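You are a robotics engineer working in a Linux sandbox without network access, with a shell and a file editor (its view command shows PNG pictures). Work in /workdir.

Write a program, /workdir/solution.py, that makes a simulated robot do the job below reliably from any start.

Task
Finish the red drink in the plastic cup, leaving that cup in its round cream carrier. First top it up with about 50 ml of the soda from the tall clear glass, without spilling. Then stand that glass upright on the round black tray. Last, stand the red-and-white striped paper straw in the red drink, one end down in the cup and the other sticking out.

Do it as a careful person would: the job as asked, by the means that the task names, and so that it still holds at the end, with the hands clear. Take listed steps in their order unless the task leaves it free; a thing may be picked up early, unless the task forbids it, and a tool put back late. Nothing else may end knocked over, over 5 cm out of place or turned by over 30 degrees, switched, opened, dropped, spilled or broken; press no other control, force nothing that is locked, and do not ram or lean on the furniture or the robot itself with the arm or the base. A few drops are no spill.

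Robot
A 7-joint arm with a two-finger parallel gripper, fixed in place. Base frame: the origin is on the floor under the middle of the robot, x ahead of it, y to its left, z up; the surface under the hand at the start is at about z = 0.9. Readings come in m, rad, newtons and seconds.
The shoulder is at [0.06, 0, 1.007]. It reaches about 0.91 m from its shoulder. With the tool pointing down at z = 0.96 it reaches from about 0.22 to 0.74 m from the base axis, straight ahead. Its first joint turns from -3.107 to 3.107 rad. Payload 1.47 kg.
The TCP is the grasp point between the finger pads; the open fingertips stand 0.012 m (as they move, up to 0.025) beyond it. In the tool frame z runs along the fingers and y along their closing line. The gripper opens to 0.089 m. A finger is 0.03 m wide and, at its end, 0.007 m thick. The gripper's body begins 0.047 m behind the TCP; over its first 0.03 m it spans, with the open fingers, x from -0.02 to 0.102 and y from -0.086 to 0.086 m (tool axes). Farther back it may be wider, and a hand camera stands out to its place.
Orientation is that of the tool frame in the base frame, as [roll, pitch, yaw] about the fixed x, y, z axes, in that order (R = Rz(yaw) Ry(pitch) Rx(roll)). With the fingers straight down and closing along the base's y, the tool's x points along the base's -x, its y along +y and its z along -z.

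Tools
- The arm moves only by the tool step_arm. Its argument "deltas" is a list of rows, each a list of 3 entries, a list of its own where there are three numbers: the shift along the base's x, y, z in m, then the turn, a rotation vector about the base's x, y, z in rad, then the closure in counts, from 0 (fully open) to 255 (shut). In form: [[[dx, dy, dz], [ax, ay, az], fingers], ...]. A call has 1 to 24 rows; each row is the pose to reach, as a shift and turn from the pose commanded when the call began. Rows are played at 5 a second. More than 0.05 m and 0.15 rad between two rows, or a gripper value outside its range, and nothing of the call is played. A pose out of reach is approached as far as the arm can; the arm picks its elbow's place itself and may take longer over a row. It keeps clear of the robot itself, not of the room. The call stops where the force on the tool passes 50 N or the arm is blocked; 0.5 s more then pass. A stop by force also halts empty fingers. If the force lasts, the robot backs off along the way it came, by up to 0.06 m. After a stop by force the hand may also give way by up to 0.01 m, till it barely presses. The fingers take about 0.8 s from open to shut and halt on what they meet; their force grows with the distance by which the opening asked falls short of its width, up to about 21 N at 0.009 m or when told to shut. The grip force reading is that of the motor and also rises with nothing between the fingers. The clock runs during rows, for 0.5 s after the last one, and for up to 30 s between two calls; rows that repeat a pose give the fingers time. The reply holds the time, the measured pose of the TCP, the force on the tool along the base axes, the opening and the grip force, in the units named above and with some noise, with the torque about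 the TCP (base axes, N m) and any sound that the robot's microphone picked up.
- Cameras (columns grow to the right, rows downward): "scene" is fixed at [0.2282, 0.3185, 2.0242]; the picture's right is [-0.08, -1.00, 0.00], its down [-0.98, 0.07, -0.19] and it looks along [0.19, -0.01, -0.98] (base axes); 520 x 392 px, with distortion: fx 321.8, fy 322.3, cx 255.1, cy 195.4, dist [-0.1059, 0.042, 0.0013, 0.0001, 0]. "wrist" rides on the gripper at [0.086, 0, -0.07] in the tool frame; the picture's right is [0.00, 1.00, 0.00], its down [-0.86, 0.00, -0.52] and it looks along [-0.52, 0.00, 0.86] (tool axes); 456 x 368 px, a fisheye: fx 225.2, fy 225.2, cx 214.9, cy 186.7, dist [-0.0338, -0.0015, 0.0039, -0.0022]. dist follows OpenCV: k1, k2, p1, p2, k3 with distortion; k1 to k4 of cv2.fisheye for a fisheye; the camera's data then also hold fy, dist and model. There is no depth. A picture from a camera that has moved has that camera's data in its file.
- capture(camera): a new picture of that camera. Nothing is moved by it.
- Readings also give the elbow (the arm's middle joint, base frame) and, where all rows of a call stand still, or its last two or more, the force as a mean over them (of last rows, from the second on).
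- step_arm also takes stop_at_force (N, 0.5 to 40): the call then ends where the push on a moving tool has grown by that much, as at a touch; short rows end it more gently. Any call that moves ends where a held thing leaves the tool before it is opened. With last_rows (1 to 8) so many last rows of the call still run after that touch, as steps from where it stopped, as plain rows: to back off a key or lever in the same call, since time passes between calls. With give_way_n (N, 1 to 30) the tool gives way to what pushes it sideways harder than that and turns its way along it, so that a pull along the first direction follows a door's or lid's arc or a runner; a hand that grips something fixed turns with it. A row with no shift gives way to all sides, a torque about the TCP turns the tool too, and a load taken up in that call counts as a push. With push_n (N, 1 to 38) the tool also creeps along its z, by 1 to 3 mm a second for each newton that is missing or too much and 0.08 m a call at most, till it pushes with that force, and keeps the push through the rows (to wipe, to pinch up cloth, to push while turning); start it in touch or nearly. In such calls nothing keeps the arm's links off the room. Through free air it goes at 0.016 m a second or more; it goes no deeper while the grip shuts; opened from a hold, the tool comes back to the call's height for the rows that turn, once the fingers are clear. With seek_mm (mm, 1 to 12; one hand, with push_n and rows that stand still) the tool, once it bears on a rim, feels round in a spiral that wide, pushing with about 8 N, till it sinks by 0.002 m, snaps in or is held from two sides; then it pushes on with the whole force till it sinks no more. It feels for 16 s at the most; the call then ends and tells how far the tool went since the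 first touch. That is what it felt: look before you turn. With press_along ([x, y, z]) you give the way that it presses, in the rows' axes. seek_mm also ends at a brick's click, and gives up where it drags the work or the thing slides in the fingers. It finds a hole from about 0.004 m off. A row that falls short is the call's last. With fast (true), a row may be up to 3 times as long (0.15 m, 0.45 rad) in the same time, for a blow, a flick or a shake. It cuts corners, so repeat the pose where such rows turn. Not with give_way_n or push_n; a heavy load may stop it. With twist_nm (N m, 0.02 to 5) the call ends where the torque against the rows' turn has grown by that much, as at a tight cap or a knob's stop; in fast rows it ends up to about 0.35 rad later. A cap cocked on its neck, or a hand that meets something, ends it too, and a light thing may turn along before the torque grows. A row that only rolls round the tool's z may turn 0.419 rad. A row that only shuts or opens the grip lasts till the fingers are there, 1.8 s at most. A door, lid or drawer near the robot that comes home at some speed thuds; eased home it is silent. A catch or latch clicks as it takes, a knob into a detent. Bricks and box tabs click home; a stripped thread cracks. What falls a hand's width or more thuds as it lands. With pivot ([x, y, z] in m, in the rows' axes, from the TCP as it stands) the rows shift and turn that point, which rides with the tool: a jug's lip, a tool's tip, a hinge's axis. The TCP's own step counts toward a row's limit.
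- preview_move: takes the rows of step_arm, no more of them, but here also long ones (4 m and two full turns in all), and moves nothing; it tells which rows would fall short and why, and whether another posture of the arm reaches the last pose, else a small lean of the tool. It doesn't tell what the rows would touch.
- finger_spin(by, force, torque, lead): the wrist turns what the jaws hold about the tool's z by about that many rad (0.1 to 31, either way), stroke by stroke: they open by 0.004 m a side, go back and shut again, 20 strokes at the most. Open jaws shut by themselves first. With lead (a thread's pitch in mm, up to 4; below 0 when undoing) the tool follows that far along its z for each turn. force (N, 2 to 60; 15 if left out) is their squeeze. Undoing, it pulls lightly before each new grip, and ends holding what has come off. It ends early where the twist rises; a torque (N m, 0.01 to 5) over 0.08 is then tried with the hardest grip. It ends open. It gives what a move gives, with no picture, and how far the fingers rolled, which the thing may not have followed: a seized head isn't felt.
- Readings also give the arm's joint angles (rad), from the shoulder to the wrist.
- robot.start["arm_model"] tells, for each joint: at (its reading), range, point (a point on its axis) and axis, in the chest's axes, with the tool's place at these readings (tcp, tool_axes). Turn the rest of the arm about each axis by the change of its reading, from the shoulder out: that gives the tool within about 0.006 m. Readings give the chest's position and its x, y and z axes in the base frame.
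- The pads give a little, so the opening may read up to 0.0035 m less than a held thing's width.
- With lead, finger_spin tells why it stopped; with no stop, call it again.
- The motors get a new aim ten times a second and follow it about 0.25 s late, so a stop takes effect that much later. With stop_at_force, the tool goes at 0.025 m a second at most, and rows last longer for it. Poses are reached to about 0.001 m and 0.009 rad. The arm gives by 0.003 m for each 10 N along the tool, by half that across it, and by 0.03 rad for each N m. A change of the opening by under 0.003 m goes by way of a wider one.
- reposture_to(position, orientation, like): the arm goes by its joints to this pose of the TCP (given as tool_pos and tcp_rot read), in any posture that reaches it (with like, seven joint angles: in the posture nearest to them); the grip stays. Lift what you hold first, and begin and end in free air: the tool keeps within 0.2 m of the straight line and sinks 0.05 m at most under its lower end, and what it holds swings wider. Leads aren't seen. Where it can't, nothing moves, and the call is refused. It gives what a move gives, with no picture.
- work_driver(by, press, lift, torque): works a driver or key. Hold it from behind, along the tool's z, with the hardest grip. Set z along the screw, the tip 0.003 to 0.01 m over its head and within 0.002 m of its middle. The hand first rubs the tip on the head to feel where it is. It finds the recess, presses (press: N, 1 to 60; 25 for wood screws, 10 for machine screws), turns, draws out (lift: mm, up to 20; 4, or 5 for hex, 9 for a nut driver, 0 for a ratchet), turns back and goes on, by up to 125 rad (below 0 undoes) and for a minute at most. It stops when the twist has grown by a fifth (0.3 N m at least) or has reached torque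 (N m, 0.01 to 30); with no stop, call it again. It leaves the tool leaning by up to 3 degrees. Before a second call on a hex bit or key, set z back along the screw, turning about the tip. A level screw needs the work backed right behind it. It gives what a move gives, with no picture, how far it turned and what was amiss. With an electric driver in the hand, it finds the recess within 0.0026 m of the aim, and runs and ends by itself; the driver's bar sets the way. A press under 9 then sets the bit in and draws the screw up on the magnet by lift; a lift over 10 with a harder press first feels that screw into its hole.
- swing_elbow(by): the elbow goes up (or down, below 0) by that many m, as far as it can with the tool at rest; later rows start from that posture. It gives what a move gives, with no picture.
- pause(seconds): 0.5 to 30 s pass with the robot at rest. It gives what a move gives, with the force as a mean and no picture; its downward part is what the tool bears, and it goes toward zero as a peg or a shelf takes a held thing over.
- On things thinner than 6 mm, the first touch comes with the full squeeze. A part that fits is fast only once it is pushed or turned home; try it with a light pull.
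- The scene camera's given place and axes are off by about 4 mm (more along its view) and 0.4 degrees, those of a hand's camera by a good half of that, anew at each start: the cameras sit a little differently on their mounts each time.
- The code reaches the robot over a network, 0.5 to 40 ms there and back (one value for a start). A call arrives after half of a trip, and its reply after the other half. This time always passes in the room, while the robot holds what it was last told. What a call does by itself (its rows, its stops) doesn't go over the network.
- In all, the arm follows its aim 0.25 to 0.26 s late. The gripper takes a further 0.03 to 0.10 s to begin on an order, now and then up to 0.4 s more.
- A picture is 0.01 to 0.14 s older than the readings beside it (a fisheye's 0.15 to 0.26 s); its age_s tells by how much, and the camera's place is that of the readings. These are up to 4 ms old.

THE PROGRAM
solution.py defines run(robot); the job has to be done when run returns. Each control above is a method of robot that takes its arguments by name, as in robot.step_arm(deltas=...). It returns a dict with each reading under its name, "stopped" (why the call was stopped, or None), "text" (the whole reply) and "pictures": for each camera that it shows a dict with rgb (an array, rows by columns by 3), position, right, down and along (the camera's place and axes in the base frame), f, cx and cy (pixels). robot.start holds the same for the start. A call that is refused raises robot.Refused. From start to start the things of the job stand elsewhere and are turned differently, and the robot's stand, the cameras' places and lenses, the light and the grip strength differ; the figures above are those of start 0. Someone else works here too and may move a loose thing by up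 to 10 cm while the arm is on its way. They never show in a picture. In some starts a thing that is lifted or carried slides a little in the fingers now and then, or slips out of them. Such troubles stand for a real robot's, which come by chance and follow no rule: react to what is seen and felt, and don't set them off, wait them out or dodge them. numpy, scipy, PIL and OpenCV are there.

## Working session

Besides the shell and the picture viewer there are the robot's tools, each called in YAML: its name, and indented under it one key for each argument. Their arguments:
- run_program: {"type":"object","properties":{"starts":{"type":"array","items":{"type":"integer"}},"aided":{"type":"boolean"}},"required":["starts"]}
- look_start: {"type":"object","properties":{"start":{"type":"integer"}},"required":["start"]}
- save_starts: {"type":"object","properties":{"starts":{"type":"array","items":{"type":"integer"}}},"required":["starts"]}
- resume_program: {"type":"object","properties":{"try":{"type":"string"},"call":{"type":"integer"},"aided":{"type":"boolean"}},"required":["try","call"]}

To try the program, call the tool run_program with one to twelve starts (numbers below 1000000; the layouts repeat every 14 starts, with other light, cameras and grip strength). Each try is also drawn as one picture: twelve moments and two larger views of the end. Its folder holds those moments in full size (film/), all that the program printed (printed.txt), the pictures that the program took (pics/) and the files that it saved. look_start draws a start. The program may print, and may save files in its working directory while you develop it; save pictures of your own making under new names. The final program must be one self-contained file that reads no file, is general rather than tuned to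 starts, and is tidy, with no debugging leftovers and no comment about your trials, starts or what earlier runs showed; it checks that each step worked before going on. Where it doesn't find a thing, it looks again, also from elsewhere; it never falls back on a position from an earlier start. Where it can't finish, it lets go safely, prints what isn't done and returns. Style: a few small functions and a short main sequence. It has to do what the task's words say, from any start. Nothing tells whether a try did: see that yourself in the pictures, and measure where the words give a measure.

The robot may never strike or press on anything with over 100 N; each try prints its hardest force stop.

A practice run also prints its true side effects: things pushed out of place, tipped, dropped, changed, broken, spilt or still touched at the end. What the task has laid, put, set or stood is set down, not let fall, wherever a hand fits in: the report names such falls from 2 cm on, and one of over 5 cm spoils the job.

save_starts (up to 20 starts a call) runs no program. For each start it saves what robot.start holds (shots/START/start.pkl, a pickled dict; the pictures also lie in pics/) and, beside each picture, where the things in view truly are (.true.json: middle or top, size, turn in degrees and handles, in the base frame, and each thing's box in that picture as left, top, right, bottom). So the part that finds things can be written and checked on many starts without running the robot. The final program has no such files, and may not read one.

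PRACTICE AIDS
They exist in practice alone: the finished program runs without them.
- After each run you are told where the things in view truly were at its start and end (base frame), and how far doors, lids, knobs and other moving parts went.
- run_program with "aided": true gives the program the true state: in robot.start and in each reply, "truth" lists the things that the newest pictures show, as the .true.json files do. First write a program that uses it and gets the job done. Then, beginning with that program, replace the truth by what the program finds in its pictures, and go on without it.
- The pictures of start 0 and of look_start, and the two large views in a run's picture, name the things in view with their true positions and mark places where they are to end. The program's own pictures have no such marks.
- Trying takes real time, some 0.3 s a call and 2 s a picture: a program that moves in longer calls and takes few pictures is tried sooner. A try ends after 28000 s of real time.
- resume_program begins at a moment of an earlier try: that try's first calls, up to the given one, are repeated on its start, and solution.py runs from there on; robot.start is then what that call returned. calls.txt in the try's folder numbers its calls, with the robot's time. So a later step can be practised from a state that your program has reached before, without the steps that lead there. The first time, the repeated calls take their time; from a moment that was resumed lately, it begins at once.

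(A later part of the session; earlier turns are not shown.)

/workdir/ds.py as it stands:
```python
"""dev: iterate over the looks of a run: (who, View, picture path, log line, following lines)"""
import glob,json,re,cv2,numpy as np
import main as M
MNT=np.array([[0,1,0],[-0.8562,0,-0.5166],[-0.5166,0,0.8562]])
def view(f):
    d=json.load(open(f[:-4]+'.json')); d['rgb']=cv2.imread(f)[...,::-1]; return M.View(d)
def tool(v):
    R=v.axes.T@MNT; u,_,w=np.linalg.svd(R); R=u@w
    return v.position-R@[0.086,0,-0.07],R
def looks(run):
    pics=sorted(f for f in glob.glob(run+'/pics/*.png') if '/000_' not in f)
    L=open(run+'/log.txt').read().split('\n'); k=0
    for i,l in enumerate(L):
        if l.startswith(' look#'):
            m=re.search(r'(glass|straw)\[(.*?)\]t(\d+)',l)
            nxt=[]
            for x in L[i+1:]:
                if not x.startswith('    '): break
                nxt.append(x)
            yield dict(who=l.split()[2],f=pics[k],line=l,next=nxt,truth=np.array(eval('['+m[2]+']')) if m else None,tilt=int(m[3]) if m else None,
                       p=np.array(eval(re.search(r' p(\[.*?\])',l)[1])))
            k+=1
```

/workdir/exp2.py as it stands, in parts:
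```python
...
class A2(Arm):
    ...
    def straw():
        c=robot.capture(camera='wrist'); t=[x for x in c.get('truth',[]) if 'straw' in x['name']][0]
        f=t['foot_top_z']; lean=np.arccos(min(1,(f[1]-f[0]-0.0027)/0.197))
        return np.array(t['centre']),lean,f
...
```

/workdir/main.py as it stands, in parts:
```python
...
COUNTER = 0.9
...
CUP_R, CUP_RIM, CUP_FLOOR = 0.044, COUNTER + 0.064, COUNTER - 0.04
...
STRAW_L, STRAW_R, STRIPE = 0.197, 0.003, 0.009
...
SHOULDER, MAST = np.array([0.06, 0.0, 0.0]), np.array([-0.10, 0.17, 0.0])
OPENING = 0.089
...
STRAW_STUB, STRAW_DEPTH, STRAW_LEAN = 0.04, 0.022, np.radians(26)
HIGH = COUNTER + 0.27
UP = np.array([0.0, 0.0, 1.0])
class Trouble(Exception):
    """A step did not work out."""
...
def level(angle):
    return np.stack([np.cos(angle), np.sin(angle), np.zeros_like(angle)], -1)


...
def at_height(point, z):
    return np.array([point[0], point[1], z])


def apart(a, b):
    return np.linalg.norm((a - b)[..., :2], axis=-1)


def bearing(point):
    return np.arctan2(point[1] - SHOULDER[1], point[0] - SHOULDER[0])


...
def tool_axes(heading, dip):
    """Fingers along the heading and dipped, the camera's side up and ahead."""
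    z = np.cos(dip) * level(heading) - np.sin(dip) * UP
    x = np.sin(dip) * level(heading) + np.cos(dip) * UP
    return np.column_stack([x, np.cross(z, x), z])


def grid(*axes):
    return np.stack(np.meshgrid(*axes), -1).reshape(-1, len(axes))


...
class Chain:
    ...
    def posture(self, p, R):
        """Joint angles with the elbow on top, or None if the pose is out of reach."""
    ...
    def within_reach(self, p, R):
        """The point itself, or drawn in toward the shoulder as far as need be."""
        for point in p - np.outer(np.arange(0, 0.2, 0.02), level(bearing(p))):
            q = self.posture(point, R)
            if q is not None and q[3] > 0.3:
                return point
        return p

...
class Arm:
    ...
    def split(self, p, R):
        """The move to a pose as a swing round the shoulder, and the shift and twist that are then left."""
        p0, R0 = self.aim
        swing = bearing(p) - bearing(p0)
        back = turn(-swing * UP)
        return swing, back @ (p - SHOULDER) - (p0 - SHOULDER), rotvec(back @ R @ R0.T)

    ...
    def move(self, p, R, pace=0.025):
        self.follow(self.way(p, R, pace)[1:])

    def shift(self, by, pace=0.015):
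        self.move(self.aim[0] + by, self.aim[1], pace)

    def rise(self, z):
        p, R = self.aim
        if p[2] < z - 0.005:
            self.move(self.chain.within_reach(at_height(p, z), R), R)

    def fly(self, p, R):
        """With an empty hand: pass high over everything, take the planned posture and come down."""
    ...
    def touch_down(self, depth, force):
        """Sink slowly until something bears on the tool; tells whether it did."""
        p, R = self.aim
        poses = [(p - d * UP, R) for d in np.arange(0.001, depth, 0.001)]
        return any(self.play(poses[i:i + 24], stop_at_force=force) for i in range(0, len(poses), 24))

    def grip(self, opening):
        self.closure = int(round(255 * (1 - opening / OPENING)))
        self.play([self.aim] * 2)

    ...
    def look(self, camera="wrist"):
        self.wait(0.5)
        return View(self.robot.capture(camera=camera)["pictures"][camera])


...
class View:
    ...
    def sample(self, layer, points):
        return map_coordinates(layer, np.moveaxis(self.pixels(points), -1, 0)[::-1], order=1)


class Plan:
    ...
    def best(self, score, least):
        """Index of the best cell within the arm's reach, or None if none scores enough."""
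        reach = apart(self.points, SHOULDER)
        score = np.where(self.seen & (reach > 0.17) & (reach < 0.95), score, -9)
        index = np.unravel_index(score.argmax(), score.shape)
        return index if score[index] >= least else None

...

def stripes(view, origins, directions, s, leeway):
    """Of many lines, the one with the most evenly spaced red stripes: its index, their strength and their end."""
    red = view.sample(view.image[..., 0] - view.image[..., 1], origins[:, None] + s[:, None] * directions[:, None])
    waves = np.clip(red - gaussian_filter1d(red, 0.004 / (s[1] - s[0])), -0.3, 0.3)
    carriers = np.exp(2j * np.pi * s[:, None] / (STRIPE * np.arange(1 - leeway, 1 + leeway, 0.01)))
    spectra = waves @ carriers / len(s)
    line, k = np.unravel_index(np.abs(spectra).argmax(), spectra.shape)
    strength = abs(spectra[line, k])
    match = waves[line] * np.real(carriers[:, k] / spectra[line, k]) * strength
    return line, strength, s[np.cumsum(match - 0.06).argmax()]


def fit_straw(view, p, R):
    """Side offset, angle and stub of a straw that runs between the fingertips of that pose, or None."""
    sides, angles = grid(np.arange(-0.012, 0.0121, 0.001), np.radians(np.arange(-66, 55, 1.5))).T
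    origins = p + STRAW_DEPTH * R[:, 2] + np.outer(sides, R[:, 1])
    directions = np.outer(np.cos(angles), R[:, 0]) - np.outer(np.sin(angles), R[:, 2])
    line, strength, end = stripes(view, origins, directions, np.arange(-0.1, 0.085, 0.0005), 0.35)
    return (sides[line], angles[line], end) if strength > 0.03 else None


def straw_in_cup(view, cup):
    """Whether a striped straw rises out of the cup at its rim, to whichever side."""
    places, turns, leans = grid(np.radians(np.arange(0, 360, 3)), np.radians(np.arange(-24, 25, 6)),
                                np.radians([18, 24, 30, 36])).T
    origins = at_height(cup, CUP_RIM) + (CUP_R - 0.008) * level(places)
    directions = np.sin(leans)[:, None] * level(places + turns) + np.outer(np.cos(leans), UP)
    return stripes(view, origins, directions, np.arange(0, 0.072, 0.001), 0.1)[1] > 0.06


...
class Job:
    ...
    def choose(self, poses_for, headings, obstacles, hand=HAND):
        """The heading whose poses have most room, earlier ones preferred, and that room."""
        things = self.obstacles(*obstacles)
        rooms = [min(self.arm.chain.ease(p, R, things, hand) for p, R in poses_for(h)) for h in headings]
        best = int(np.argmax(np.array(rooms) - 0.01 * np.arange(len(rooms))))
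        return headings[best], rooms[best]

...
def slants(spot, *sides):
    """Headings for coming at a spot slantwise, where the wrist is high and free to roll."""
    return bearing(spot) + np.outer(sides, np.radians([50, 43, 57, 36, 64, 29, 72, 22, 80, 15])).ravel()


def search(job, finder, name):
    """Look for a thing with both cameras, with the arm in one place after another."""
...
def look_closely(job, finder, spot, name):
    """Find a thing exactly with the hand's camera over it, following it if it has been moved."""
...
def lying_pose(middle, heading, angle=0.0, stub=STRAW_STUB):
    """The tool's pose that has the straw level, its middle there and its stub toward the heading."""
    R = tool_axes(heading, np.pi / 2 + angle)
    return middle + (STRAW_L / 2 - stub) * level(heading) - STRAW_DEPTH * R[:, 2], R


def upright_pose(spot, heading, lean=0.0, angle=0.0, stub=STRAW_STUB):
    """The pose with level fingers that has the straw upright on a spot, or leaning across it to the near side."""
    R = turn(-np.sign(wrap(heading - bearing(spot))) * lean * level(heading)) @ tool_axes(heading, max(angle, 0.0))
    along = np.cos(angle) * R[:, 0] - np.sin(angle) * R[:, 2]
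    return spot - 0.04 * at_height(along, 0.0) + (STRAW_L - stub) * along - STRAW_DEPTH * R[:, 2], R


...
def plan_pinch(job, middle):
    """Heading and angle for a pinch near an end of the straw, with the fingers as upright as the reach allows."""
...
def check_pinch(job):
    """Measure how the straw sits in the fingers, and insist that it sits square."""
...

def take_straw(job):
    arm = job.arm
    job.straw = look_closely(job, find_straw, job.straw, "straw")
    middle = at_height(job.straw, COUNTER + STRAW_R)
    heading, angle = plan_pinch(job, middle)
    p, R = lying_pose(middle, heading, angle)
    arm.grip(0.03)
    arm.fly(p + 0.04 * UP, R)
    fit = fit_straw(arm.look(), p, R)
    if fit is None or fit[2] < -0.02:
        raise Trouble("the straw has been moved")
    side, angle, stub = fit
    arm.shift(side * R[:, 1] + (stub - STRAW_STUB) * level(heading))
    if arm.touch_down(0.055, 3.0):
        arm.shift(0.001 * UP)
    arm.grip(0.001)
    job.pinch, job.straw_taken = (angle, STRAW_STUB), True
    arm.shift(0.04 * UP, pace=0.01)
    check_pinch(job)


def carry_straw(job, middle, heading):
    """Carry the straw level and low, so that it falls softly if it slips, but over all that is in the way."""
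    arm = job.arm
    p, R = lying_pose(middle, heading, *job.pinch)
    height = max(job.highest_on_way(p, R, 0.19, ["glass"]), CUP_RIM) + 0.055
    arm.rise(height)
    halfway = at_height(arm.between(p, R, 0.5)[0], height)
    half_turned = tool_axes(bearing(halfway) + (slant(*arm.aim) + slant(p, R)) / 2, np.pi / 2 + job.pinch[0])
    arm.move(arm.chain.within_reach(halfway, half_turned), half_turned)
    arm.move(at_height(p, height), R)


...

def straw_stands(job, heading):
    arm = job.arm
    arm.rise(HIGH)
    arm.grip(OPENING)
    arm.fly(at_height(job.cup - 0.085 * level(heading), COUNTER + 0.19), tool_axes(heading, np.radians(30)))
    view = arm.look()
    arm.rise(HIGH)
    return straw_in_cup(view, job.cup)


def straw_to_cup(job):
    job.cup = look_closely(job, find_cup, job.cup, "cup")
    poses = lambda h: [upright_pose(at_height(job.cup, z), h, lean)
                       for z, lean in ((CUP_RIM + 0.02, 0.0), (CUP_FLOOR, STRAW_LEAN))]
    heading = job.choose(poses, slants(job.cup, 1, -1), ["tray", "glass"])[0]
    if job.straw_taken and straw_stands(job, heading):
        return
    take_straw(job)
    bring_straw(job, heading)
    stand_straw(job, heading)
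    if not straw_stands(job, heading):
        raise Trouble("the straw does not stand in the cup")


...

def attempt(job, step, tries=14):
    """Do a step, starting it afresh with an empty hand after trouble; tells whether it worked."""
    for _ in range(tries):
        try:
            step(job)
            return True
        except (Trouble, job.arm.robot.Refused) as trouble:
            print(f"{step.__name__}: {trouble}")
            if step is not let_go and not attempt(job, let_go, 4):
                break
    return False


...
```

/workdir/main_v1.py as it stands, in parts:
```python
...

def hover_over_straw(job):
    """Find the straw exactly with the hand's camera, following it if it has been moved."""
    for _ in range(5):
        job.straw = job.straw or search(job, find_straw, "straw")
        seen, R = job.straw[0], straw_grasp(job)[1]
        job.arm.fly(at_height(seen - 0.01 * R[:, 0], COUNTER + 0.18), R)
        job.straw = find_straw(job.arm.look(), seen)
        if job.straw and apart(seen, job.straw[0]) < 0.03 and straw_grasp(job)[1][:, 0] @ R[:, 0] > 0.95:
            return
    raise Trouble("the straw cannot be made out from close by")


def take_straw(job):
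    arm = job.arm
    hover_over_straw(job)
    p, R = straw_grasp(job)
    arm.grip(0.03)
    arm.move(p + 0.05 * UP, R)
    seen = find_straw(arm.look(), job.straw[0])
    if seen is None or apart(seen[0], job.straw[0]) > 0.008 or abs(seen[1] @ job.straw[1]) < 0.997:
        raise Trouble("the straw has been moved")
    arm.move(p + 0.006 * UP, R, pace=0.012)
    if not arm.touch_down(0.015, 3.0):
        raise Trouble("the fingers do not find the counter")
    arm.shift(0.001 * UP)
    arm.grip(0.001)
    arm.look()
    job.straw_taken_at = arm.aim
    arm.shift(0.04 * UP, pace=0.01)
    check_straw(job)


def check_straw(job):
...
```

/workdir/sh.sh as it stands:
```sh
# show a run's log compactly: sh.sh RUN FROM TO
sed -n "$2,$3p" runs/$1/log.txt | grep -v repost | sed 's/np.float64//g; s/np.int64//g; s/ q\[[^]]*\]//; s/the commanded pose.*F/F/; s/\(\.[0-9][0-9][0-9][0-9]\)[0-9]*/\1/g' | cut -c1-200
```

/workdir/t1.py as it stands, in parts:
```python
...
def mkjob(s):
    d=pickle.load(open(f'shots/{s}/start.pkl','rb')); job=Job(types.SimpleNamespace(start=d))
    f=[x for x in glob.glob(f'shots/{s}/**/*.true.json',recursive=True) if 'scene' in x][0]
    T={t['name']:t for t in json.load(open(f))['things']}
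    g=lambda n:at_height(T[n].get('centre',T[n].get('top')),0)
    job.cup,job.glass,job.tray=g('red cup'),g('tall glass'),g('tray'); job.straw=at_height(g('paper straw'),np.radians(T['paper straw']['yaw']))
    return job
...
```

View /tmp/m.png

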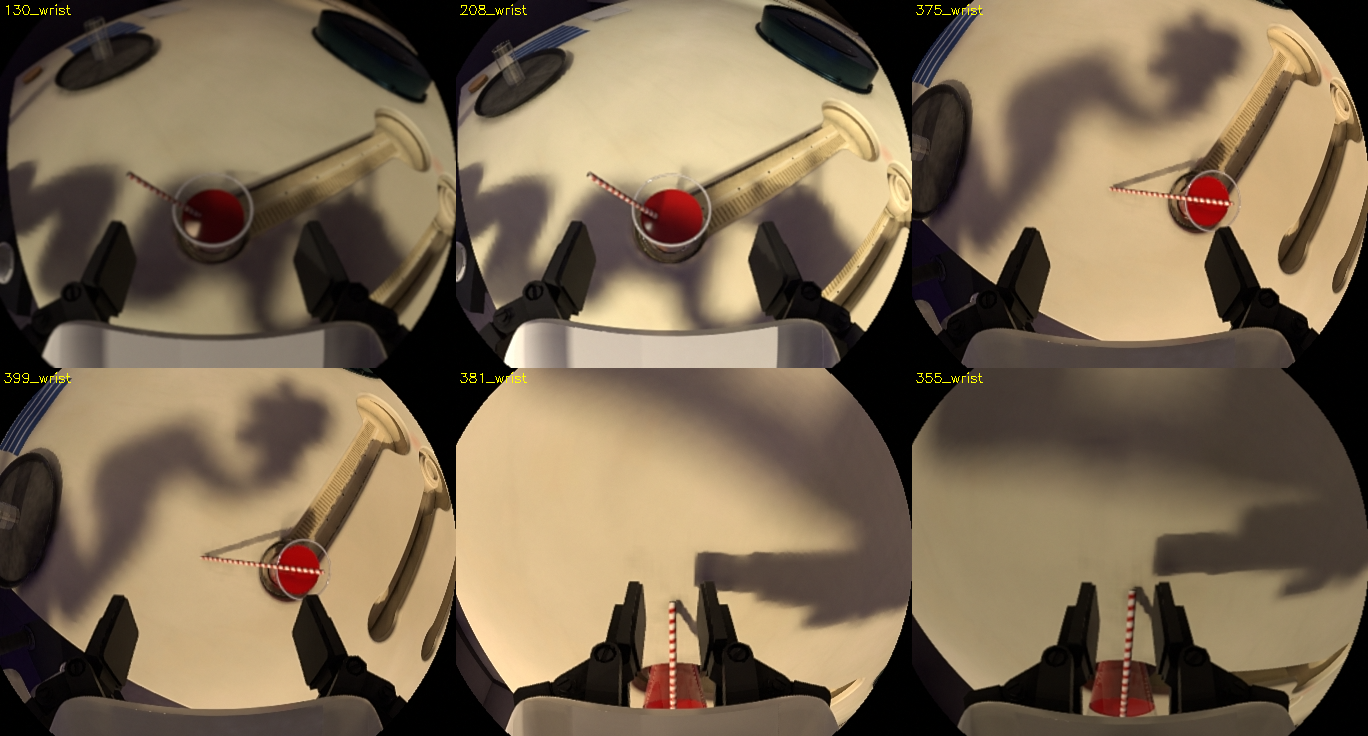

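```bash
cd /workdir
./sh.sh 015_start8 50 84 | sed 's/glass\[[^]]*\]t[0-9]*//'; grep "fell short" runs/015_start4/log.txt runs/015_start10/log.txt | cut -c1-200; grep -B6 "fell short" runs/015_start10/log.txt | cut -c1-200
cat > t11.py <<'E'
import ds,glob,re,numpy as np
from main import *
def strength(view,cup,soft):
    places, turns, leans = grid(np.radians(np.arange(0, 360, 3)), np.radians(np.arange(-24, 25, 6)), np.radians([18, 24, 30, 36])).T
    origins = at_height(cup, CUP_RIM) + (CUP_R - 0.008) * level(places)
    directions = np.sin(leans)[:, None] * level(places + turns) + np.outer(np.cos(leans), UP)
    s=np.arange(0, 0.072, 0.001)
    red = view.sample(view.image[..., 0] - view.image[..., 1], origins[:, None] + s[:, None] * directions[:, None])
    w=red - gaussian_filter1d(red, 4)
    carriers = np.exp(2j * np.pi * s[:, None] / (STRIPE * np.arange(0.9, 1.1, 0.01)))
    return [np.abs(np.clip(w/c,-1,1) @ carriers / len(s)).max() for c in soft]
for run in sorted(glob.glob('runs/015_*')):
    T,F=[],[]
    for l in ds.looks(run):
        for x in l['next']:
            if 'find_cup -> [' in x: cup=np.array([float(v) for v in x.split('[')[1].split(']')[0].split()])
        if 'straw_stands' not in l['who']: continue
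        c=np.array(eval(re.search(r'straw(\[.*?\])',l['line'])[1]))
        (T if apart(c,cup)<0.035 else F).append(strength(ds.view(l['f']),cup,(0.3,0.1,0.05,0.03)))
    print(run[9:],'true min',np.round(np.min(T,0),2) if T else '','false max',np.round(np.max(F,0),2) if F else '',flush=True)
E
python3 t11.py
```

```text
    find_straw -> [0.358 0.318 0.239] 
    plan_pinch -> ((0.2388), (0.0)) 
 look#77 102.6 straw_to_cup/take_straw wrist p[0.4152, 0.331, 0.9653] w0.0304  straw[0.358, 0.316, 0.903]t0
    stripes -> ((1114), (0.0975), (0.0390)) 
    fit_straw -> ((0.0020), (0.0), (0.0390)) 
 !play 113.5 take_straw/touch_down stopped in row 20: the force on the tool changed by as much as was asked; F [-0.7 -0.1  0.4] p [0.4146, 0.3287, 0.925] w 0.0304
 !play 115.6 take_straw/grip stopped in row 2: the held thing left the tool; F [-1.4 -0.6  0.9] p [0.4161, 0.33, 0.9297] w 0.0
 look#85 118.5 take_straw/check_pinch wrist p[0.4155, 0.3307, 0.9692] w0.0  straw[0.36, 0.313, 0.903]t67
    stripes -> ((1216), (0.0367), (-0.1)) 
    fit_straw -> ((0.0040), (0.1047), (-0.1)) 
straw_to_cup: the straw is not in the fingers
 look#92 129.8 straw_to_cup/look_closely wrist p[0.6862, 0.0894, 1.1702] w0.0888  straw[0.36, 0.313, 0.903]t67
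    find_cup -> [0.71  0.134 0.   ] 
 look#97 136.8 straw_to_cup/straw_stands wrist p[0.7126, 0.0495, 1.091] w0.0888  straw[0.36, 0.313, 0.903]t67
    stripes -> ((286), (0.0272), (0.011)) 
 look#102 142.8 take_straw/look_closely wrist p[0.4188, 0.2801, 1.1707] w0.0888  straw[0.36, 0.313, 0.903]t67
    find_straw -> [0.359 0.314 0.235] 
 look#105 146.7 take_straw/look_closely wrist p[0.3659, 0.2651, 1.1707] w0.0888  straw[0.36, 0.313, 0.903]t67
    find_straw -> [0.359 0.314 0.231] 
    plan_pinch -> ((0.2307), (0.0)) 
 look#111 156.7 straw_to_cup/take_straw wrist p[0.4154, 0.3268, 0.9661] w0.0298  straw[0.36, 0.313, 0.903]t67
    stripes -> ((1115), (0.0955), (0.0390)) 
    fit_straw -> ((0.0030), (0.0), (0.0390)) 
 !play 167.6 take_straw/touch_down stopped in row 20: the force on the tool changed by as much as was asked; F [ 0.1 -0.6  0.3] p [0.4156, 0.3235, 0.9249] w 0.0298
 look#119 172.6 take_straw/check_pinch wrist p[0.4153, 0.3245, 0.9662] w0.0  straw[0.35, 0.234, 0.903]t67
    stripes -> ((990), (0.0083), (-0.1)) 
    fit_straw -> None 
straw_to_cup: the straw is not in the fingers
 look#126 183.9 straw_to_cup/look_closely wrist p[0.6856, 0.0903, 1.1694] w0.0883  straw[0.35, 0.234, 0.903]t67
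    find_cup -> [0.71  0.134 0.   ] 
runs/015_start4/log.txt: !play 690.2 look_closely/fly it fell short F [-0.1  0.1  0.5] p [-0.1209, 0.291, 1.2021] w 0.0884
runs/015_start4/log.txt:straw_to_cup: the arm stopped: it fell short
runs/015_start4/log.txt: !play 850.5 look_closely/fly it fell short F [0.2 0.2 0.4] p [-0.1523, 0.2535, 1.1796] w 0.0884
runs/015_start4/log.txt:straw_to_cup: the arm stopped: it fell short
runs/015_start4/log.txt: !play 976.6 look_closely/fly it fell short F [ 0.5 -0.9  0. ] p [-0.1498, 0.2538, 1.1793] w 0.0884
runs/015_start4/log.txt:straw_to_cup: the arm stopped: it fell short
runs/015_start10/log.txt: !play 838.5 _run/carry_straw it fell short F [-0.7  0.8 -0.4] p [0.6397, -0.3435, 1.0187] w 0.0057
runs/015_start10/log.txt:exp trouble the arm stopped: it fell short
 !play 788.4 stand_straw/touch_down stopped in row 21: the force on the tool changed by as much as was asked; the commanded pose now lies on the row's line, as far along as the tool got F [-0.8  0.1  
 look#455 797.0 _run/_truth wrist p[0.4509, -0.4649, 1.0064] q[-1.4  0.8  0.2  1.3  1.2  1.8 -2.6] w0.0401 glass[0.68, 0.163, 0.98]t0 straw[0.53, -0.436, 0.948]t120
    short True [-0.016  0.022  0.948] [-0.287  0.426  0.858]
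 !play 807.6 stand_straw/touch_down stopped in row 21: the force on the tool changed by as much as was asked; the commanded pose now lies on the row's line, as far along as the tool got F [0.2 0.2 1. 
 look#464 816.1 _run/_truth wrist p[0.4524, -0.4641, 1.0059] q[-1.4  0.8  0.2  1.3  1.2  1.8 -2.6] w0.04 glass[0.68, 0.163, 0.98]t0 straw[0.53, -0.436, 0.948]t120
    short True [-0.016  0.022  0.948] [-0.28   0.431  0.858]
 !play 838.5 _run/carry_straw it fell short F [-0.7  0.8 -0.4] p [0.6397, -0.3435, 1.0187] w 0.0057
exp trouble the arm stopped: it fell short
start0 true min  false max [0.11 0.25 0.3  0.32]
start10 true min [0.26 0.56 0.61 0.63] false max [0.08 0.16 0.23 0.28]
start11 true min [0.34 0.6  0.63 0.63] false max [0.13 0.28 0.32 0.41]
start13 true min [0.36 0.6  0.62 0.63] false max [0.11 0.22 0.31 0.36]
start2 true min [0.15 0.43 0.58 0.61] false max 
start3 true min [0.3  0.58 0.62 0.64] false max [0.1  0.23 0.29 0.33]
start4 true min [0.34 0.6  0.63 0.64] false max [0.1  0.19 0.29 0.33]
start7 true min  false max [0.09 0.17 0.26 0.33]
start8 true min [0.27 0.58 0.62 0.63] false max [0.1  0.2  0.26 0.33]
start9 true min [0.26 0.58 0.62 0.63] false max [0.1  0.18 0.28 0.32]
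```

```bash
cd /workdir && python3 - <<'E'
s=open('main.py').read()
def rep(a,b):
    global s
    assert s.count(a)==1,(s.count(a),a)
    s=s.replace(a,b)
rep('''        """Index of the best cell within the arm's reach, or None if none scores enough."""
        reach = apart(self.points, SHOULDER)
        score = np.where(self.seen & (reach > 0.17) & (reach < 0.95), score, -9)
''','''        """Index of the best cell ahead and within the arm's reach, or None if none scores enough."""
        reach = apart(self.points, SHOULDER)
        score = np.where(self.seen & (self.points[..., 0] > 0) & (reach > 0.17) & (reach < 0.95), score, -9)
''')
rep("def stripes(view, origins, directions, s, leeway):","def stripes(view, origins, directions, s, leeway, contrast):")
rep("    waves = np.clip(red - gaussian_filter1d(red, 0.004 / (s[1] - s[0])), -0.3, 0.3)\n",
    "    waves = np.clip((red - gaussian_filter1d(red, 0.004 / (s[1] - s[0]))) / contrast, -1, 1)\n")
rep("s[np.cumsum(match - 0.06).argmax()]","s[np.cumsum(match - 0.2).argmax()]")
rep('''np.arange(-0.1, 0.085, 0.0005), 0.35)
    return (sides[line], angles[line], end) if strength > 0.03 else None''','''np.arange(-0.1, 0.085, 0.0005), 0.35, 0.25)
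    return (sides[line], angles[line], end) if strength > 0.1 and end > -0.06 else None''')
rep("np.arange(0, 0.072, 0.001), 0.1)[1] > 0.06","np.arange(0, 0.072, 0.001), 0.1, 0.05)[1] > 0.45")
a=s.index("def take_straw("); b=s.index("def carry_straw(")
s=s[:a]+'''def hover_over_straw(job):
    """Bring the half-open fingers over the straw near an end; returns the straw's angle to them."""
    arm = job.arm
    job.straw = look_closely(job, find_straw, job.straw, "straw")
    middle = at_height(job.straw, COUNTER + STRAW_R)
    heading, angle = plan_pinch(job, middle)
    p, R = lying_pose(middle, heading, angle)
    arm.grip(0.03)
    arm.fly(p + 0.04 * UP, R)
    for _ in range(3):
        fit = fit_straw(arm.look(), p, R)
        if fit is None:
            break
        side, angle, stub = fit
        p = p + side * R[:, 1] + (stub - STRAW_STUB) * level(heading)
        arm.move(p + 0.04 * UP, R, pace=0.015)
        if abs(stub - STRAW_STUB) < 0.015:
            return angle
    raise Trouble("the straw has been moved")


def take_straw(job):
    arm, angle = job.arm, hover_over_straw(job)
    if arm.touch_down(0.055, 3.0):
        arm.shift(0.001 * UP)
    arm.grip(0.001)
    job.pinch, job.straw_taken = (angle, STRAW_STUB), True
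    arm.shift(0.04 * UP, pace=0.01)
    check_pinch(job)


'''+s[b:]
a=s.index("def straw_stands("); b=s.index("def straw_to_cup(")
s=s[:a]+'''def straw_stands(job, heading):
    """Look at the cup from close by, then lift the hand clear."""
    arm, R = job.arm, tool_axes(heading, np.radians(18))
    p = at_height(job.cup - 0.03 * level(bearing(job.cup)) - 0.08 * level(heading), COUNTER + 0.18)
    arm.rise(HIGH)
    arm.grip(OPENING)
    arm.fly(arm.chain.within_reach(p, R), R)
    view = arm.look()
    arm.rise(HIGH)
    return straw_in_cup(view, job.cup)


'''+s[b:]
rep("tries=14","tries=20")
open('main.py','w').write(s)
E
cat > t12.py <<'E'
from t1 import *
for s in range(14):
    job=mkjob(s); job.glass=job.tray; ch=job.arm.chain
    poses = lambda h: [upright_pose(at_height(job.cup, z), h, lean) for z, lean in ((CUP_RIM + 0.02, 0.0), (CUP_FLOOR, STRAW_LEAN))]
    h,r=job.choose(poses, slants(job.cup, 1, -1), ["tray", "glass"])
    R=tool_axes(h,np.radians(18)); p = at_height(job.cup - 0.03 * level(bearing(job.cup)) - 0.08 * level(h), COUNTER + 0.18)
    print(s,ch.posture(p,R),ch.posture(at_height(p,HIGH),R))
E
python3 t12.py
cat > t13.py <<'E'
import ds,glob,re,numpy as np,main as M
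from main import *
np.set_printoptions(precision=3,suppress=True)
S=M.stripes; last=[0]
def st(*a):
    r=S(*a); last[0]=r[1]; return r
M.stripes=st
for run in ['runs/015_start%d'%i for i in (2,13,3,8,7)]:
    n=0
    for l in ds.looks(run):
        if l['who'].endswith('check_pinch') or l['who']=='straw_to_cup/take_straw':
            n+=1
            if n>11: break
            v=ds.view(l['f']); p,R=ds.tool(v)
            if 'check' not in l['who']: p=p-0.04*UP
            f=fit_straw(v,p,R); print(run[9:],l['who'][-11:],'%.2f'%last[0],f and np.array(f),'was',re.findall(r'64\((.*?)\)',l['next'][1])[-1:] and np.array([float(x) for x in re.findall(r'64\((.*?)\)',l['next'][1])]),flush=True)
E
python3 t13.py
```

```text
0 [-0.2   0.81  0.    0.96  1.19  1.81 -1.87] [-0.21  0.9   0.    0.6   1.26  1.92 -1.61]
1 [-0.2   0.81  0.    0.96  1.19  1.81 -1.87] [-0.21  0.9   0.    0.6   1.26  1.92 -1.61]
2 [-0.27  0.63  0.    1.25  1.15  1.8  -1.98] [-0.28  0.62  0.    1.04  1.21  1.89 -1.78]
3 [-0.32  0.73  0.    1.09  1.17  1.81 -1.92] [-0.33  0.76  0.    0.83  1.23  1.9  -1.7 ]
4 [-1.24  0.62  0.    1.26  1.15  1.8  -1.99] [-1.25  0.61  0.    1.06  1.2   1.89 -1.79]
5 [-1.24  0.62  0.    1.26  1.15  1.8  -1.99] [-1.25  0.61  0.    1.06  1.2   1.89 -1.79]
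6 [-0.35  0.64  0.    1.24  1.22  1.64 -1.92] [-0.36  0.63  0.    1.03  1.24  1.72 -1.72]
7 [-0.35  0.64  0.    1.24  1.22  1.64 -1.92] [-0.36  0.63  0.    1.03  1.24  1.72 -1.72]
8 [-0.32  0.73  0.    1.09  1.17  1.81 -1.92] [-0.33  0.76  0.    0.83  1.23  1.9  -1.7 ]
9 [-0.32  0.73  0.    1.09  1.17  1.81 -1.92] [-0.33  0.76  0.    0.83  1.23  1.9  -1.7 ]
10 [-1.27  0.75  0.    1.06  1.17  1.81 -1.91] [-1.28  0.79  0.    0.78  1.24  1.9  -1.68]
11 [-0.31  0.73  0.    1.09  1.17  1.81 -1.92] [-0.32  0.76  0.    0.83  1.23  1.9  -1.7 ]
12 [-0.32  0.73  0.    1.09  1.17  1.81 -1.92] [-0.33  0.76  0.    0.83  1.23  1.9  -1.7 ]
13 [-0.31  0.73  0.    1.09  1.17  1.81 -1.92] [-0.33  0.76  0.    0.83  1.23  1.9  -1.7 ]
start2 /take_straw 0.29 [-0.002  0.026  0.04 ] was [-0.002  0.     0.038]
start2 check_pinch 0.24 [-0.001  0.     0.042] was [-0.001  0.     0.04 ]
start2 check_pinch 0.24 [-0.001  0.     0.042] was [0.   0.   0.04]
start2 check_pinch 0.24 [0.    0.    0.042] was [0.001 0.    0.041]
start2 check_pinch 0.23 [0.    0.    0.042] was [0.    0.    0.041]
start13 /take_straw 0.40 [-0.001  0.     0.041] was [-0.001  0.     0.041]
start13 check_pinch 0.38 [0.    0.    0.041] was [-0.001  0.     0.041]
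start13 check_pinch 0.33 [0.    0.    0.041] was [0.    0.    0.041]
start13 check_pinch 0.33 [0.    0.    0.041] was [0.   0.   0.04]
start13 check_pinch 0.34 [-0.001  0.     0.041] was [-0.001  0.     0.04 ]
start13 /take_straw 0.27 [-0.001 -0.445 -0.015] was [-0.001 -0.393 -0.015]
start13 check_pinch 0.26 [ 0.    -0.445  0.034] was [ 0.    -0.445  0.034]
start13 /take_straw 0.39 [0.001 0.    0.041] was [0.   0.   0.04]
start13 check_pinch 0.36 [0.   0.   0.04] was [0.   0.   0.04]
start13 check_pinch 0.33 [0.   0.   0.04] was [0.   0.   0.04]
start13 check_pinch 0.34 [0.   0.   0.04] was [-0.001  0.     0.04 ]
start3 /take_straw 0.37 [-0.006  0.     0.04 ] was [-0.005  0.     0.039]
start3 check_pinch 0.33 [-0.001  0.     0.04 ] was [0.   0.   0.04]
start3 check_pinch 0.31 [-0.001  0.     0.04 ] was [-0.002  0.     0.039]
start3 check_pinch 0.32 [-0.002  0.     0.04 ] was [-0.002  0.     0.038]
start3 check_pinch 0.33 [-0.002  0.     0.04 ] was [-0.002  0.     0.039]
start3 /take_straw 0.36 [0.001 0.    0.04 ] was [0.001 0.    0.039]
start3 check_pinch 0.33 [-0.001  0.     0.04 ] was [-0.002  0.     0.039]
start3 check_pinch 0.31 [-0.001  0.026  0.041] was [-0.002  0.026  0.04 ]
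start3 check_pinch 0.32 [-0.002  0.026  0.041] was [-0.002  0.026  0.039]
start3 check_pinch 0.32 [-0.002  0.026  0.041] was [-0.002  0.026  0.039]
start3 /take_straw 0.24 [ 0.002 -0.34  -0.019] was [ 0.001 -0.419 -0.024]
start8 /take_straw 0.36 [0.001 0.    0.04 ] was [0.002 0.    0.039]
start8 check_pinch 0.13 None was [ 0.004  0.105 -0.1  ]
start8 /take_straw 0.35 [0.002 0.    0.041] was [0.003 0.    0.039]
start8 check_pinch 0.03 None was []
start8 /take_straw 0.34 [0.002 0.    0.038] was [0.002 0.026 0.039]
start8 check_pinch 0.28 [0.   0.   0.04] was [0.001 0.    0.039]
start8 check_pinch 0.30 [0.   0.   0.04] was [0.   0.   0.04]
start8 check_pinch 0.31 [0.   0.   0.04] was [-0.001  0.     0.042]
start8 check_pinch 0.29 [0.   0.   0.04] was [-0.001  0.026  0.04 ]
start8 /take_straw 0.34 [ 0.    -0.393  0.009] was [ 0.    -0.419  0.01 ]
start8 check_pinch 0.31 [ 0.002 -0.393  0.039] was [ 0.002 -0.393  0.04 ]
start7 /take_straw 0.36 [0.001 0.    0.04 ] was [0.001 0.    0.04 ]
start7 check_pinch 0.27 [0.   0.   0.04] was [0.   0.   0.04]
start7 /take_straw 0.35 [0.    0.026 0.04 ] was [0.    0.026 0.04 ]
start7 check_pinch 0.27 [0.    0.    0.038] was [-0.001  0.     0.039]
start7 check_pinch 0.30 [0.    0.    0.039] was [0.    0.    0.038]
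start7 /take_straw 0.35 [-0.001  0.026  0.038] was [-0.001  0.026  0.039]
start7 check_pinch 0.13 None was [ 0.     0.236 -0.1  ]
start7 /take_straw 0.36 [-0.001  0.026  0.041] was [-0.001  0.026  0.04 ]
start7 /take_straw 0.35 [-0.002  0.026  0.041] was [-0.001  0.026  0.039]
start7 check_pinch 0.32 [0.   0.   0.04] was [0.   0.   0.04]
start7 /take_straw 0.35 [-0.001  0.026  0.039] was [-0.001  0.026  0.039]
```

```bash
cd /workdir && ls && wc -l main.py && sed -n 1,330p main.py
```

```text
dbg.py
det.py
ds.py
e1.py
e2.py
e3.py
exp1.py
exp2.py
exp3.py
k1.py
lib.py
main.py
main_v1.py
main_v2.py
mk.sh
mont.py
pics
pk.py
ring.py
rob.py
runs
sh.sh
shots
solution.py
start0
t1.py
t10.py
t11.py
t12.py
t13.py
t2.py
t3.py
t4.py
t5.py
t6.py
t7.py
t8.py
t9.py
926 main.py
"""Top up the red drink with soda, stand the glass on the tray, stand the straw in the drink."""
from contextlib import suppress
from itertools import cycle

import cv2
import numpy as np
from scipy.ndimage import gaussian_filter, gaussian_filter1d, map_coordinates
from scipy.optimize import minimize
from scipy.spatial.transform import Rotation

# The things, in m; *_RIM and *_FLOOR are heights in the base frame.
COUNTER = 0.9
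GLASS_H, GLASS_R = 0.15, 0.0305
CUP_R, CUP_RIM, CUP_FLOOR = 0.044, COUNTER + 0.064, COUNTER - 0.04
TRAY_R, TRAY_RIM, TRAY_FLOOR = 0.175, COUNTER + 0.025, COUNTER + 0.005
STRAW_L, STRAW_R, STRIPE = 0.197, 0.003, 0.009
SODA_ML, NEWTON_PER_ML, ML_PER_RAD = 50.0, 0.00981, 550.0

# The robot. HAND: spheres (x, y, z, radius) round the open hand, in tool axes.
SHOULDER, MAST = np.array([0.06, 0.0, 0.0]), np.array([-0.10, 0.17, 0.0])
OPENING = 0.089
HAND = np.array([[0, 0.052, 0, 0.018], [0, -0.052, 0, 0.018], [0, 0.062, -0.045, 0.025],
                 [0, -0.062, -0.045, 0.025], [0, 0.03, -0.085, 0.042], [0, -0.03, -0.085, 0.042],
                 [0, 0, -0.12, 0.056], [0, 0, -0.17, 0.052], [0, 0, -0.23, 0.055],
                 [0.086, 0, -0.075, 0.025]])
NARROW_HAND = np.vstack([HAND[:4] * [1, 0.6, 1, 1], HAND[4:]])
# Outline (y, z) of a finger's back while it holds the glass.
FINGER_BACK = [(0.039, 0.022), (0.043, 0.0), (0.05, -0.018), (0.06, -0.03), (0.073, -0.043),
               (0.075, -0.06), (0.06, -0.09)]

# The holds. A "dip" is how far the fingers point below the level; the "stub" is the straw's short end.
GLASS_DIP, GLASS_HOLD, GLASS_AHEAD, GLASS_LIFT = np.radians(13), 0.068, 0.004, 0.035
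STRAW_STUB, STRAW_DEPTH, STRAW_LEAN = 0.04, 0.022, np.radians(26)
HIGH = COUNTER + 0.27
UP = np.array([0.0, 0.0, 1.0])


class Trouble(Exception):
    """A step did not work out."""


# ---------------------------------------------------------------- geometry

def level(angle):
    return np.stack([np.cos(angle), np.sin(angle), np.zeros_like(angle)], -1)


def turn(rotvec):
    return Rotation.from_rotvec(rotvec).as_matrix()


def rotvec(matrix):
    return Rotation.from_matrix(matrix).as_rotvec()


def wrap(angle):
    return (angle + np.pi) % (2 * np.pi) - np.pi


def at_height(point, z):
    return np.array([point[0], point[1], z])


def apart(a, b):
    return np.linalg.norm((a - b)[..., :2], axis=-1)


def bearing(point):
    return np.arctan2(point[1] - SHOULDER[1], point[0] - SHOULDER[0])


def slant(p, R):
    """How far the hand's heading is turned from straight away from the shoulder."""
    x, y, _ = R[:, 0] + R[:, 2]
    return wrap(np.arctan2(y, x) - bearing(p))


def tool_axes(heading, dip):
    """Fingers along the heading and dipped, the camera's side up and ahead."""
    z = np.cos(dip) * level(heading) - np.sin(dip) * UP
    x = np.sin(dip) * level(heading) + np.cos(dip) * UP
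    return np.column_stack([x, np.cross(z, x), z])


def grid(*axes):
    return np.stack(np.meshgrid(*axes), -1).reshape(-1, len(axes))


def circle(n):
    return level(np.linspace(0, 2 * np.pi, n, endpoint=False))


# ---------------------------------------------------------------- the arm

class Chain:
    """The arm's kinematics, to judge poses before going there."""

    def __init__(self, start):
        model, axes = start["arm_model"], np.array(start["chest axes"]).T
        self.zero, (self.low, self.high) = np.array(model["at"]), np.array(model["range"]).T
        self.points = np.array(model["point"] + [model["tcp"]]) @ axes.T + start["chest position"]
        self.axes = np.array(model["axis"]) @ axes.T
        self.tool = axes @ np.array(model["tool_axes"]).T

    def forward(self, q):
        R, points, axes = np.eye(3), [self.points[0]], []
        for i, step in enumerate(turn(self.axes * (q - self.zero)[:, None])):
            axes.append(R @ self.axes[i])
            R = R @ step
            points.append(points[-1] + R @ (self.points[i + 1] - self.points[i]))
        return np.array(points), np.array(axes), R @ self.tool

    def posture(self, p, R):
        """Joint angles with the elbow on top, or None if the pose is out of reach."""
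        swing = slant(p, R)
        flat = np.sign(swing) * np.hypot(R[0, 2], R[1, 2])
        q = np.array([bearing(p) - 0.3 * flat, 0.3, 0, 1.9, 1.7 * flat, 1.2, -0.5 * swing - 1.8 * flat])
        for _ in range(40):
            points, axes, now = self.forward(q)
            error = np.r_[p - points[7], 0.3 * rotvec(R @ now.T)]
            if np.linalg.norm(error) < 5e-4:
                return q
            J = np.vstack([np.cross(axes, points[7] - points[:7]).T, 0.3 * axes.T])
            J[:, 2] = 0
            step = J.T @ np.linalg.solve(J @ J.T + 1e-4 * np.eye(6), error)
            q = np.clip(q + step * min(1, 0.4 / np.abs(step).max()), self.low, self.high)
        return None

    def within_reach(self, p, R):
        """The point itself, or drawn in toward the shoulder as far as need be."""
        for point in p - np.outer(np.arange(0, 0.2, 0.02), level(bearing(p))):
            q = self.posture(point, R)
            if q is not None and q[3] > 0.3:
                return point
        return p

    def ease(self, p, R, obstacles, hand):
        """Up to 1 for a pose with room to spare, below 0 for one that is impossible."""
        q = self.posture(p, R)
        if q is None:
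            return -9.0
        points = self.forward(q)[0]
        centres = np.vstack([p + hand[:, :3] @ R.T, np.linspace(points[3], points[4], 6)])
        radii = np.r_[hand[:, 3], np.linspace(0.1, 0.07, 6)]
        gaps = [np.hypot(np.maximum(apart(centres, spot) - radius, 0), np.maximum(centres[:, 2] - top, 0))
                for spot, radius, top in obstacles + [(MAST, 0.03, 9.0)]]
        joint_room = min((q - self.low).min(), (self.high - q).min(), abs(q[5]) - 0.2, q[3] - 0.4)
        return min(1.0, (np.array(gaps) - radii).min() / 0.025, joint_room / 0.4)


class Arm:
    """Moves to absolute poses, grips, weighs and takes pictures."""

    def __init__(self, robot):
        self.robot, self.state, self.chain = robot, robot.start, Chain(robot.start)
        self.aim, self.closure = self.pose(), 0

    def pose(self):
        return np.array(self.state["tool_pos"]), Rotation.from_euler("xyz", self.state["tcp_rot"]).as_matrix()

    def width(self):
        return self.state["grip_width"]

    def play(self, poses, **options):
        """One call of up to 24 rows; returns why it stopped early, if it did."""
        p0, R0 = self.aim
        rows = [[(p - p0).tolist(), rotvec(R @ R0.T).tolist(), self.closure] for p, R in poses]
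        self.state = self.robot.step_arm(deltas=rows, **options)
        (p, R), (goal, axes) = self.pose(), poses[-1]
        short = np.linalg.norm(p - goal) > 0.012 or np.linalg.norm(rotvec(R @ axes.T)) > 0.07
        stop = self.state["stopped"] or ("it fell short" if short else None)
        self.aim = (p, R) if stop else (goal, axes)
        return stop

    def follow(self, poses):
        for i in range(0, len(poses), 24):
            stop = self.play(poses[i:i + 24])
            if stop:
                raise Trouble(f"the arm stopped: {stop}")

    def split(self, p, R):
        """The move to a pose as a swing round the shoulder, and the shift and twist that are then left."""
        p0, R0 = self.aim
        swing = bearing(p) - bearing(p0)
        back = turn(-swing * UP)
        return swing, back @ (p - SHOULDER) - (p0 - SHOULDER), rotvec(back @ R @ R0.T)

    def between(self, p, R, share):
        (p0, R0), (swing, shift, twist) = self.aim, self.split(p, R)
        swung = turn(share * swing * UP)
        return SHOULDER + swung @ (p0 - SHOULDER + share * shift), swung @ turn(share * twist) @ R0

    def way(self, p, R, pace=0.025):
        """Rows that start and stop smoothly, at most `pace` apart."""
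        swing, shift, twist = self.split(p, R)
        length = np.linalg.norm(shift) + abs(swing) * max(apart(p, SHOULDER), apart(self.aim[0], SHOULDER))
        n = int(np.ceil(1.6 * max(length / pace, (abs(swing) + np.linalg.norm(twist)) / 0.12) - 0.01))
        return [self.between(p, R, share) for share in (1 - np.cos(np.linspace(0, np.pi, n + 1))) / 2]

    def move(self, p, R, pace=0.025):
        self.follow(self.way(p, R, pace)[1:])

    def shift(self, by, pace=0.015):
        self.move(self.aim[0] + by, self.aim[1], pace)

    def rise(self, z):
        p, R = self.aim
        if p[2] < z - 0.005:
            self.move(self.chain.within_reach(at_height(p, z), R), R)

    def fly(self, p, R):
        """With an empty hand: pass high over everything, take the planned posture and come down."""
        self.rise(HIGH)
        over = self.chain.within_reach(at_height(p, max(p[2], HIGH)), R)
        q = self.chain.posture(over, R)
        if q is None:
            raise Trouble("a pose is out of reach")
        if np.abs(q - self.state["joint angles"]).max() > 0.6:
            with suppress(self.robot.Refused):
                angles = Rotation.from_matrix(R).as_euler("xyz")
                self.state = self.robot.reposture_to(position=over.tolist(), orientation=angles.tolist(),
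                                                     like=q.tolist())
                self.aim = self.pose()
        self.move(over, R)
        self.move(p, R)

    def touch_down(self, depth, force):
        """Sink slowly until something bears on the tool; tells whether it did."""
        p, R = self.aim
        poses = [(p - d * UP, R) for d in np.arange(0.001, depth, 0.001)]
        return any(self.play(poses[i:i + 24], stop_at_force=force) for i in range(0, len(poses), 24))

    def grip(self, opening):
        self.closure = int(round(255 * (1 - opening / OPENING)))
        self.play([self.aim] * 2)

    def weigh(self, seconds):
        """The load on the tool in N, as a mean over that time."""
        parts = int(np.ceil(seconds / 30))
        return -np.mean([self.robot.pause(seconds=seconds / parts)["mean force"][2] for _ in range(parts)])

    def wait(self, seconds):
        self.state = self.robot.pause(seconds=seconds)

    def look(self, camera="wrist"):
        self.wait(0.5)
        return View(self.robot.capture(camera=camera)["pictures"][camera])


# ---------------------------------------------------------------- seeing

class View:
    """A picture (logarithm of its colours) and the way into it from the base frame."""

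    def __init__(self, picture):
        self.image = np.log(picture["rgb"].astype(np.float32) + 10)
        self.position = np.array(picture["position"])
        self.axes = np.array([picture["right"], picture["down"], picture["along"]])
        self.focal, self.centre = [picture["f"], picture["fy"]], [picture["cx"], picture["cy"]]
        self.dist, self.fisheye = picture["dist"], picture["model"] == "fisheye"

    def pixels(self, points):
        x, y, z = np.moveaxis((points - self.position) @ self.axes.T, -1, 0)
        k = self.dist
        if self.fisheye:
            r = np.hypot(x, y) + 1e-9
            angle = np.arctan2(r, z)
            scale = angle * np.polyval([k[3], k[2], k[1], k[0], 1], np.minimum(angle, 1.4) ** 2) / r
            u, v = x * scale, y * scale
        else:
            x, y = x / z, y / z
            r2 = x * x + y * y
            scale = np.polyval([k[4], k[1], k[0], 1], r2)
            u = x * scale + 2 * k[2] * x * y + k[3] * (r2 + 2 * x * x)
            v = y * scale + 2 * k[3] * x * y + k[2] * (r2 + 2 * y * y)
        return np.stack([u, v], -1) * self.focal + self.centre

    def sample(self, layer, points):
        return map_coordinates(layer, np.moveaxis(self.pixels(points), -1, 0)[::-1], order=1)


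class Plan:
    """A view redrawn from above for one height: the whole reach, or closely round a spot."""

    def __init__(self, view, z, near, cell):
        middle, half = (np.array([0.4, 0.05]), 0.8) if near is None else (near, 0.2)
        steps = np.arange(-half, half, cell)
        x, y = np.meshgrid(middle[0] + steps, middle[1] + steps)
        self.points, self.cell = np.dstack([x, y, np.full_like(x, z)]), cell
        uv = view.pixels(self.points).astype(np.float32)
        self.seen = ((uv > 1) & (uv < np.array(view.image.shape[1::-1]) - 2)).all(2)
        self.image = cv2.remap(view.image, uv, None, cv2.INTER_CUBIC, borderMode=cv2.BORDER_REPLICATE)
        self.grey = self.image.mean(2)

    def beside(self, layer, offset):
        matrix = np.c_[np.eye(2), offset[:2] / self.cell]
        return cv2.warpAffine(layer, matrix, layer.shape[::-1], flags=cv2.INTER_LINEAR | cv2.WARP_INVERSE_MAP,
                              borderMode=cv2.BORDER_REPLICATE)

    def blur(self, layer, size):
        return cv2.GaussianBlur(layer, (0, 0), size / self.cell)

    def best(self, score, least):
        """Index of the best cell ahead and within the arm's reach, or None if none scores enough."""
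        reach = apart(self.points, SHOULDER)
        score = np.where(self.seen & (self.points[..., 0] > 0) & (reach > 0.17) & (reach < 0.95), score, -9)
        index = np.unravel_index(score.argmax(), score.shape)
        return index if score[index] >= least else None

    def spot(self, score, least):
        index = self.best(score, least)
        return index and at_height(self.points[index], 0.0)


def find_cup(view, near=None):
    """The middle of a red disc."""
    plan = Plan(view, CUP_RIM - 0.027, near, 0.003 if near is None else 0.001)
    red = np.clip((plan.image[..., 0] - plan.image[..., 1] - 0.5) / 0.8, 0, 1)
    score = np.mean([plan.beside(red, 0.015 * u) - plan.beside(red, 0.052 * u) for u in circle(16)], 0)
    spot = plan.spot(score, 0.5)
    if spot is None:
        return None
    return at_height(plan.points[(red > 0.6) & (apart(plan.points, spot) < 0.06)].mean(0), 0.0)


def find_glass(view, near=None):
    """The middle of a thin dark ring at the rim's height, with plain counter round it."""
    plan = Plan(view, COUNTER + GLASS_H, near, 0.0015 if near is None else 0.001)
    blue, score = plan.image[..., 2].copy(), 0
    for u in circle(32)[:16]:
```

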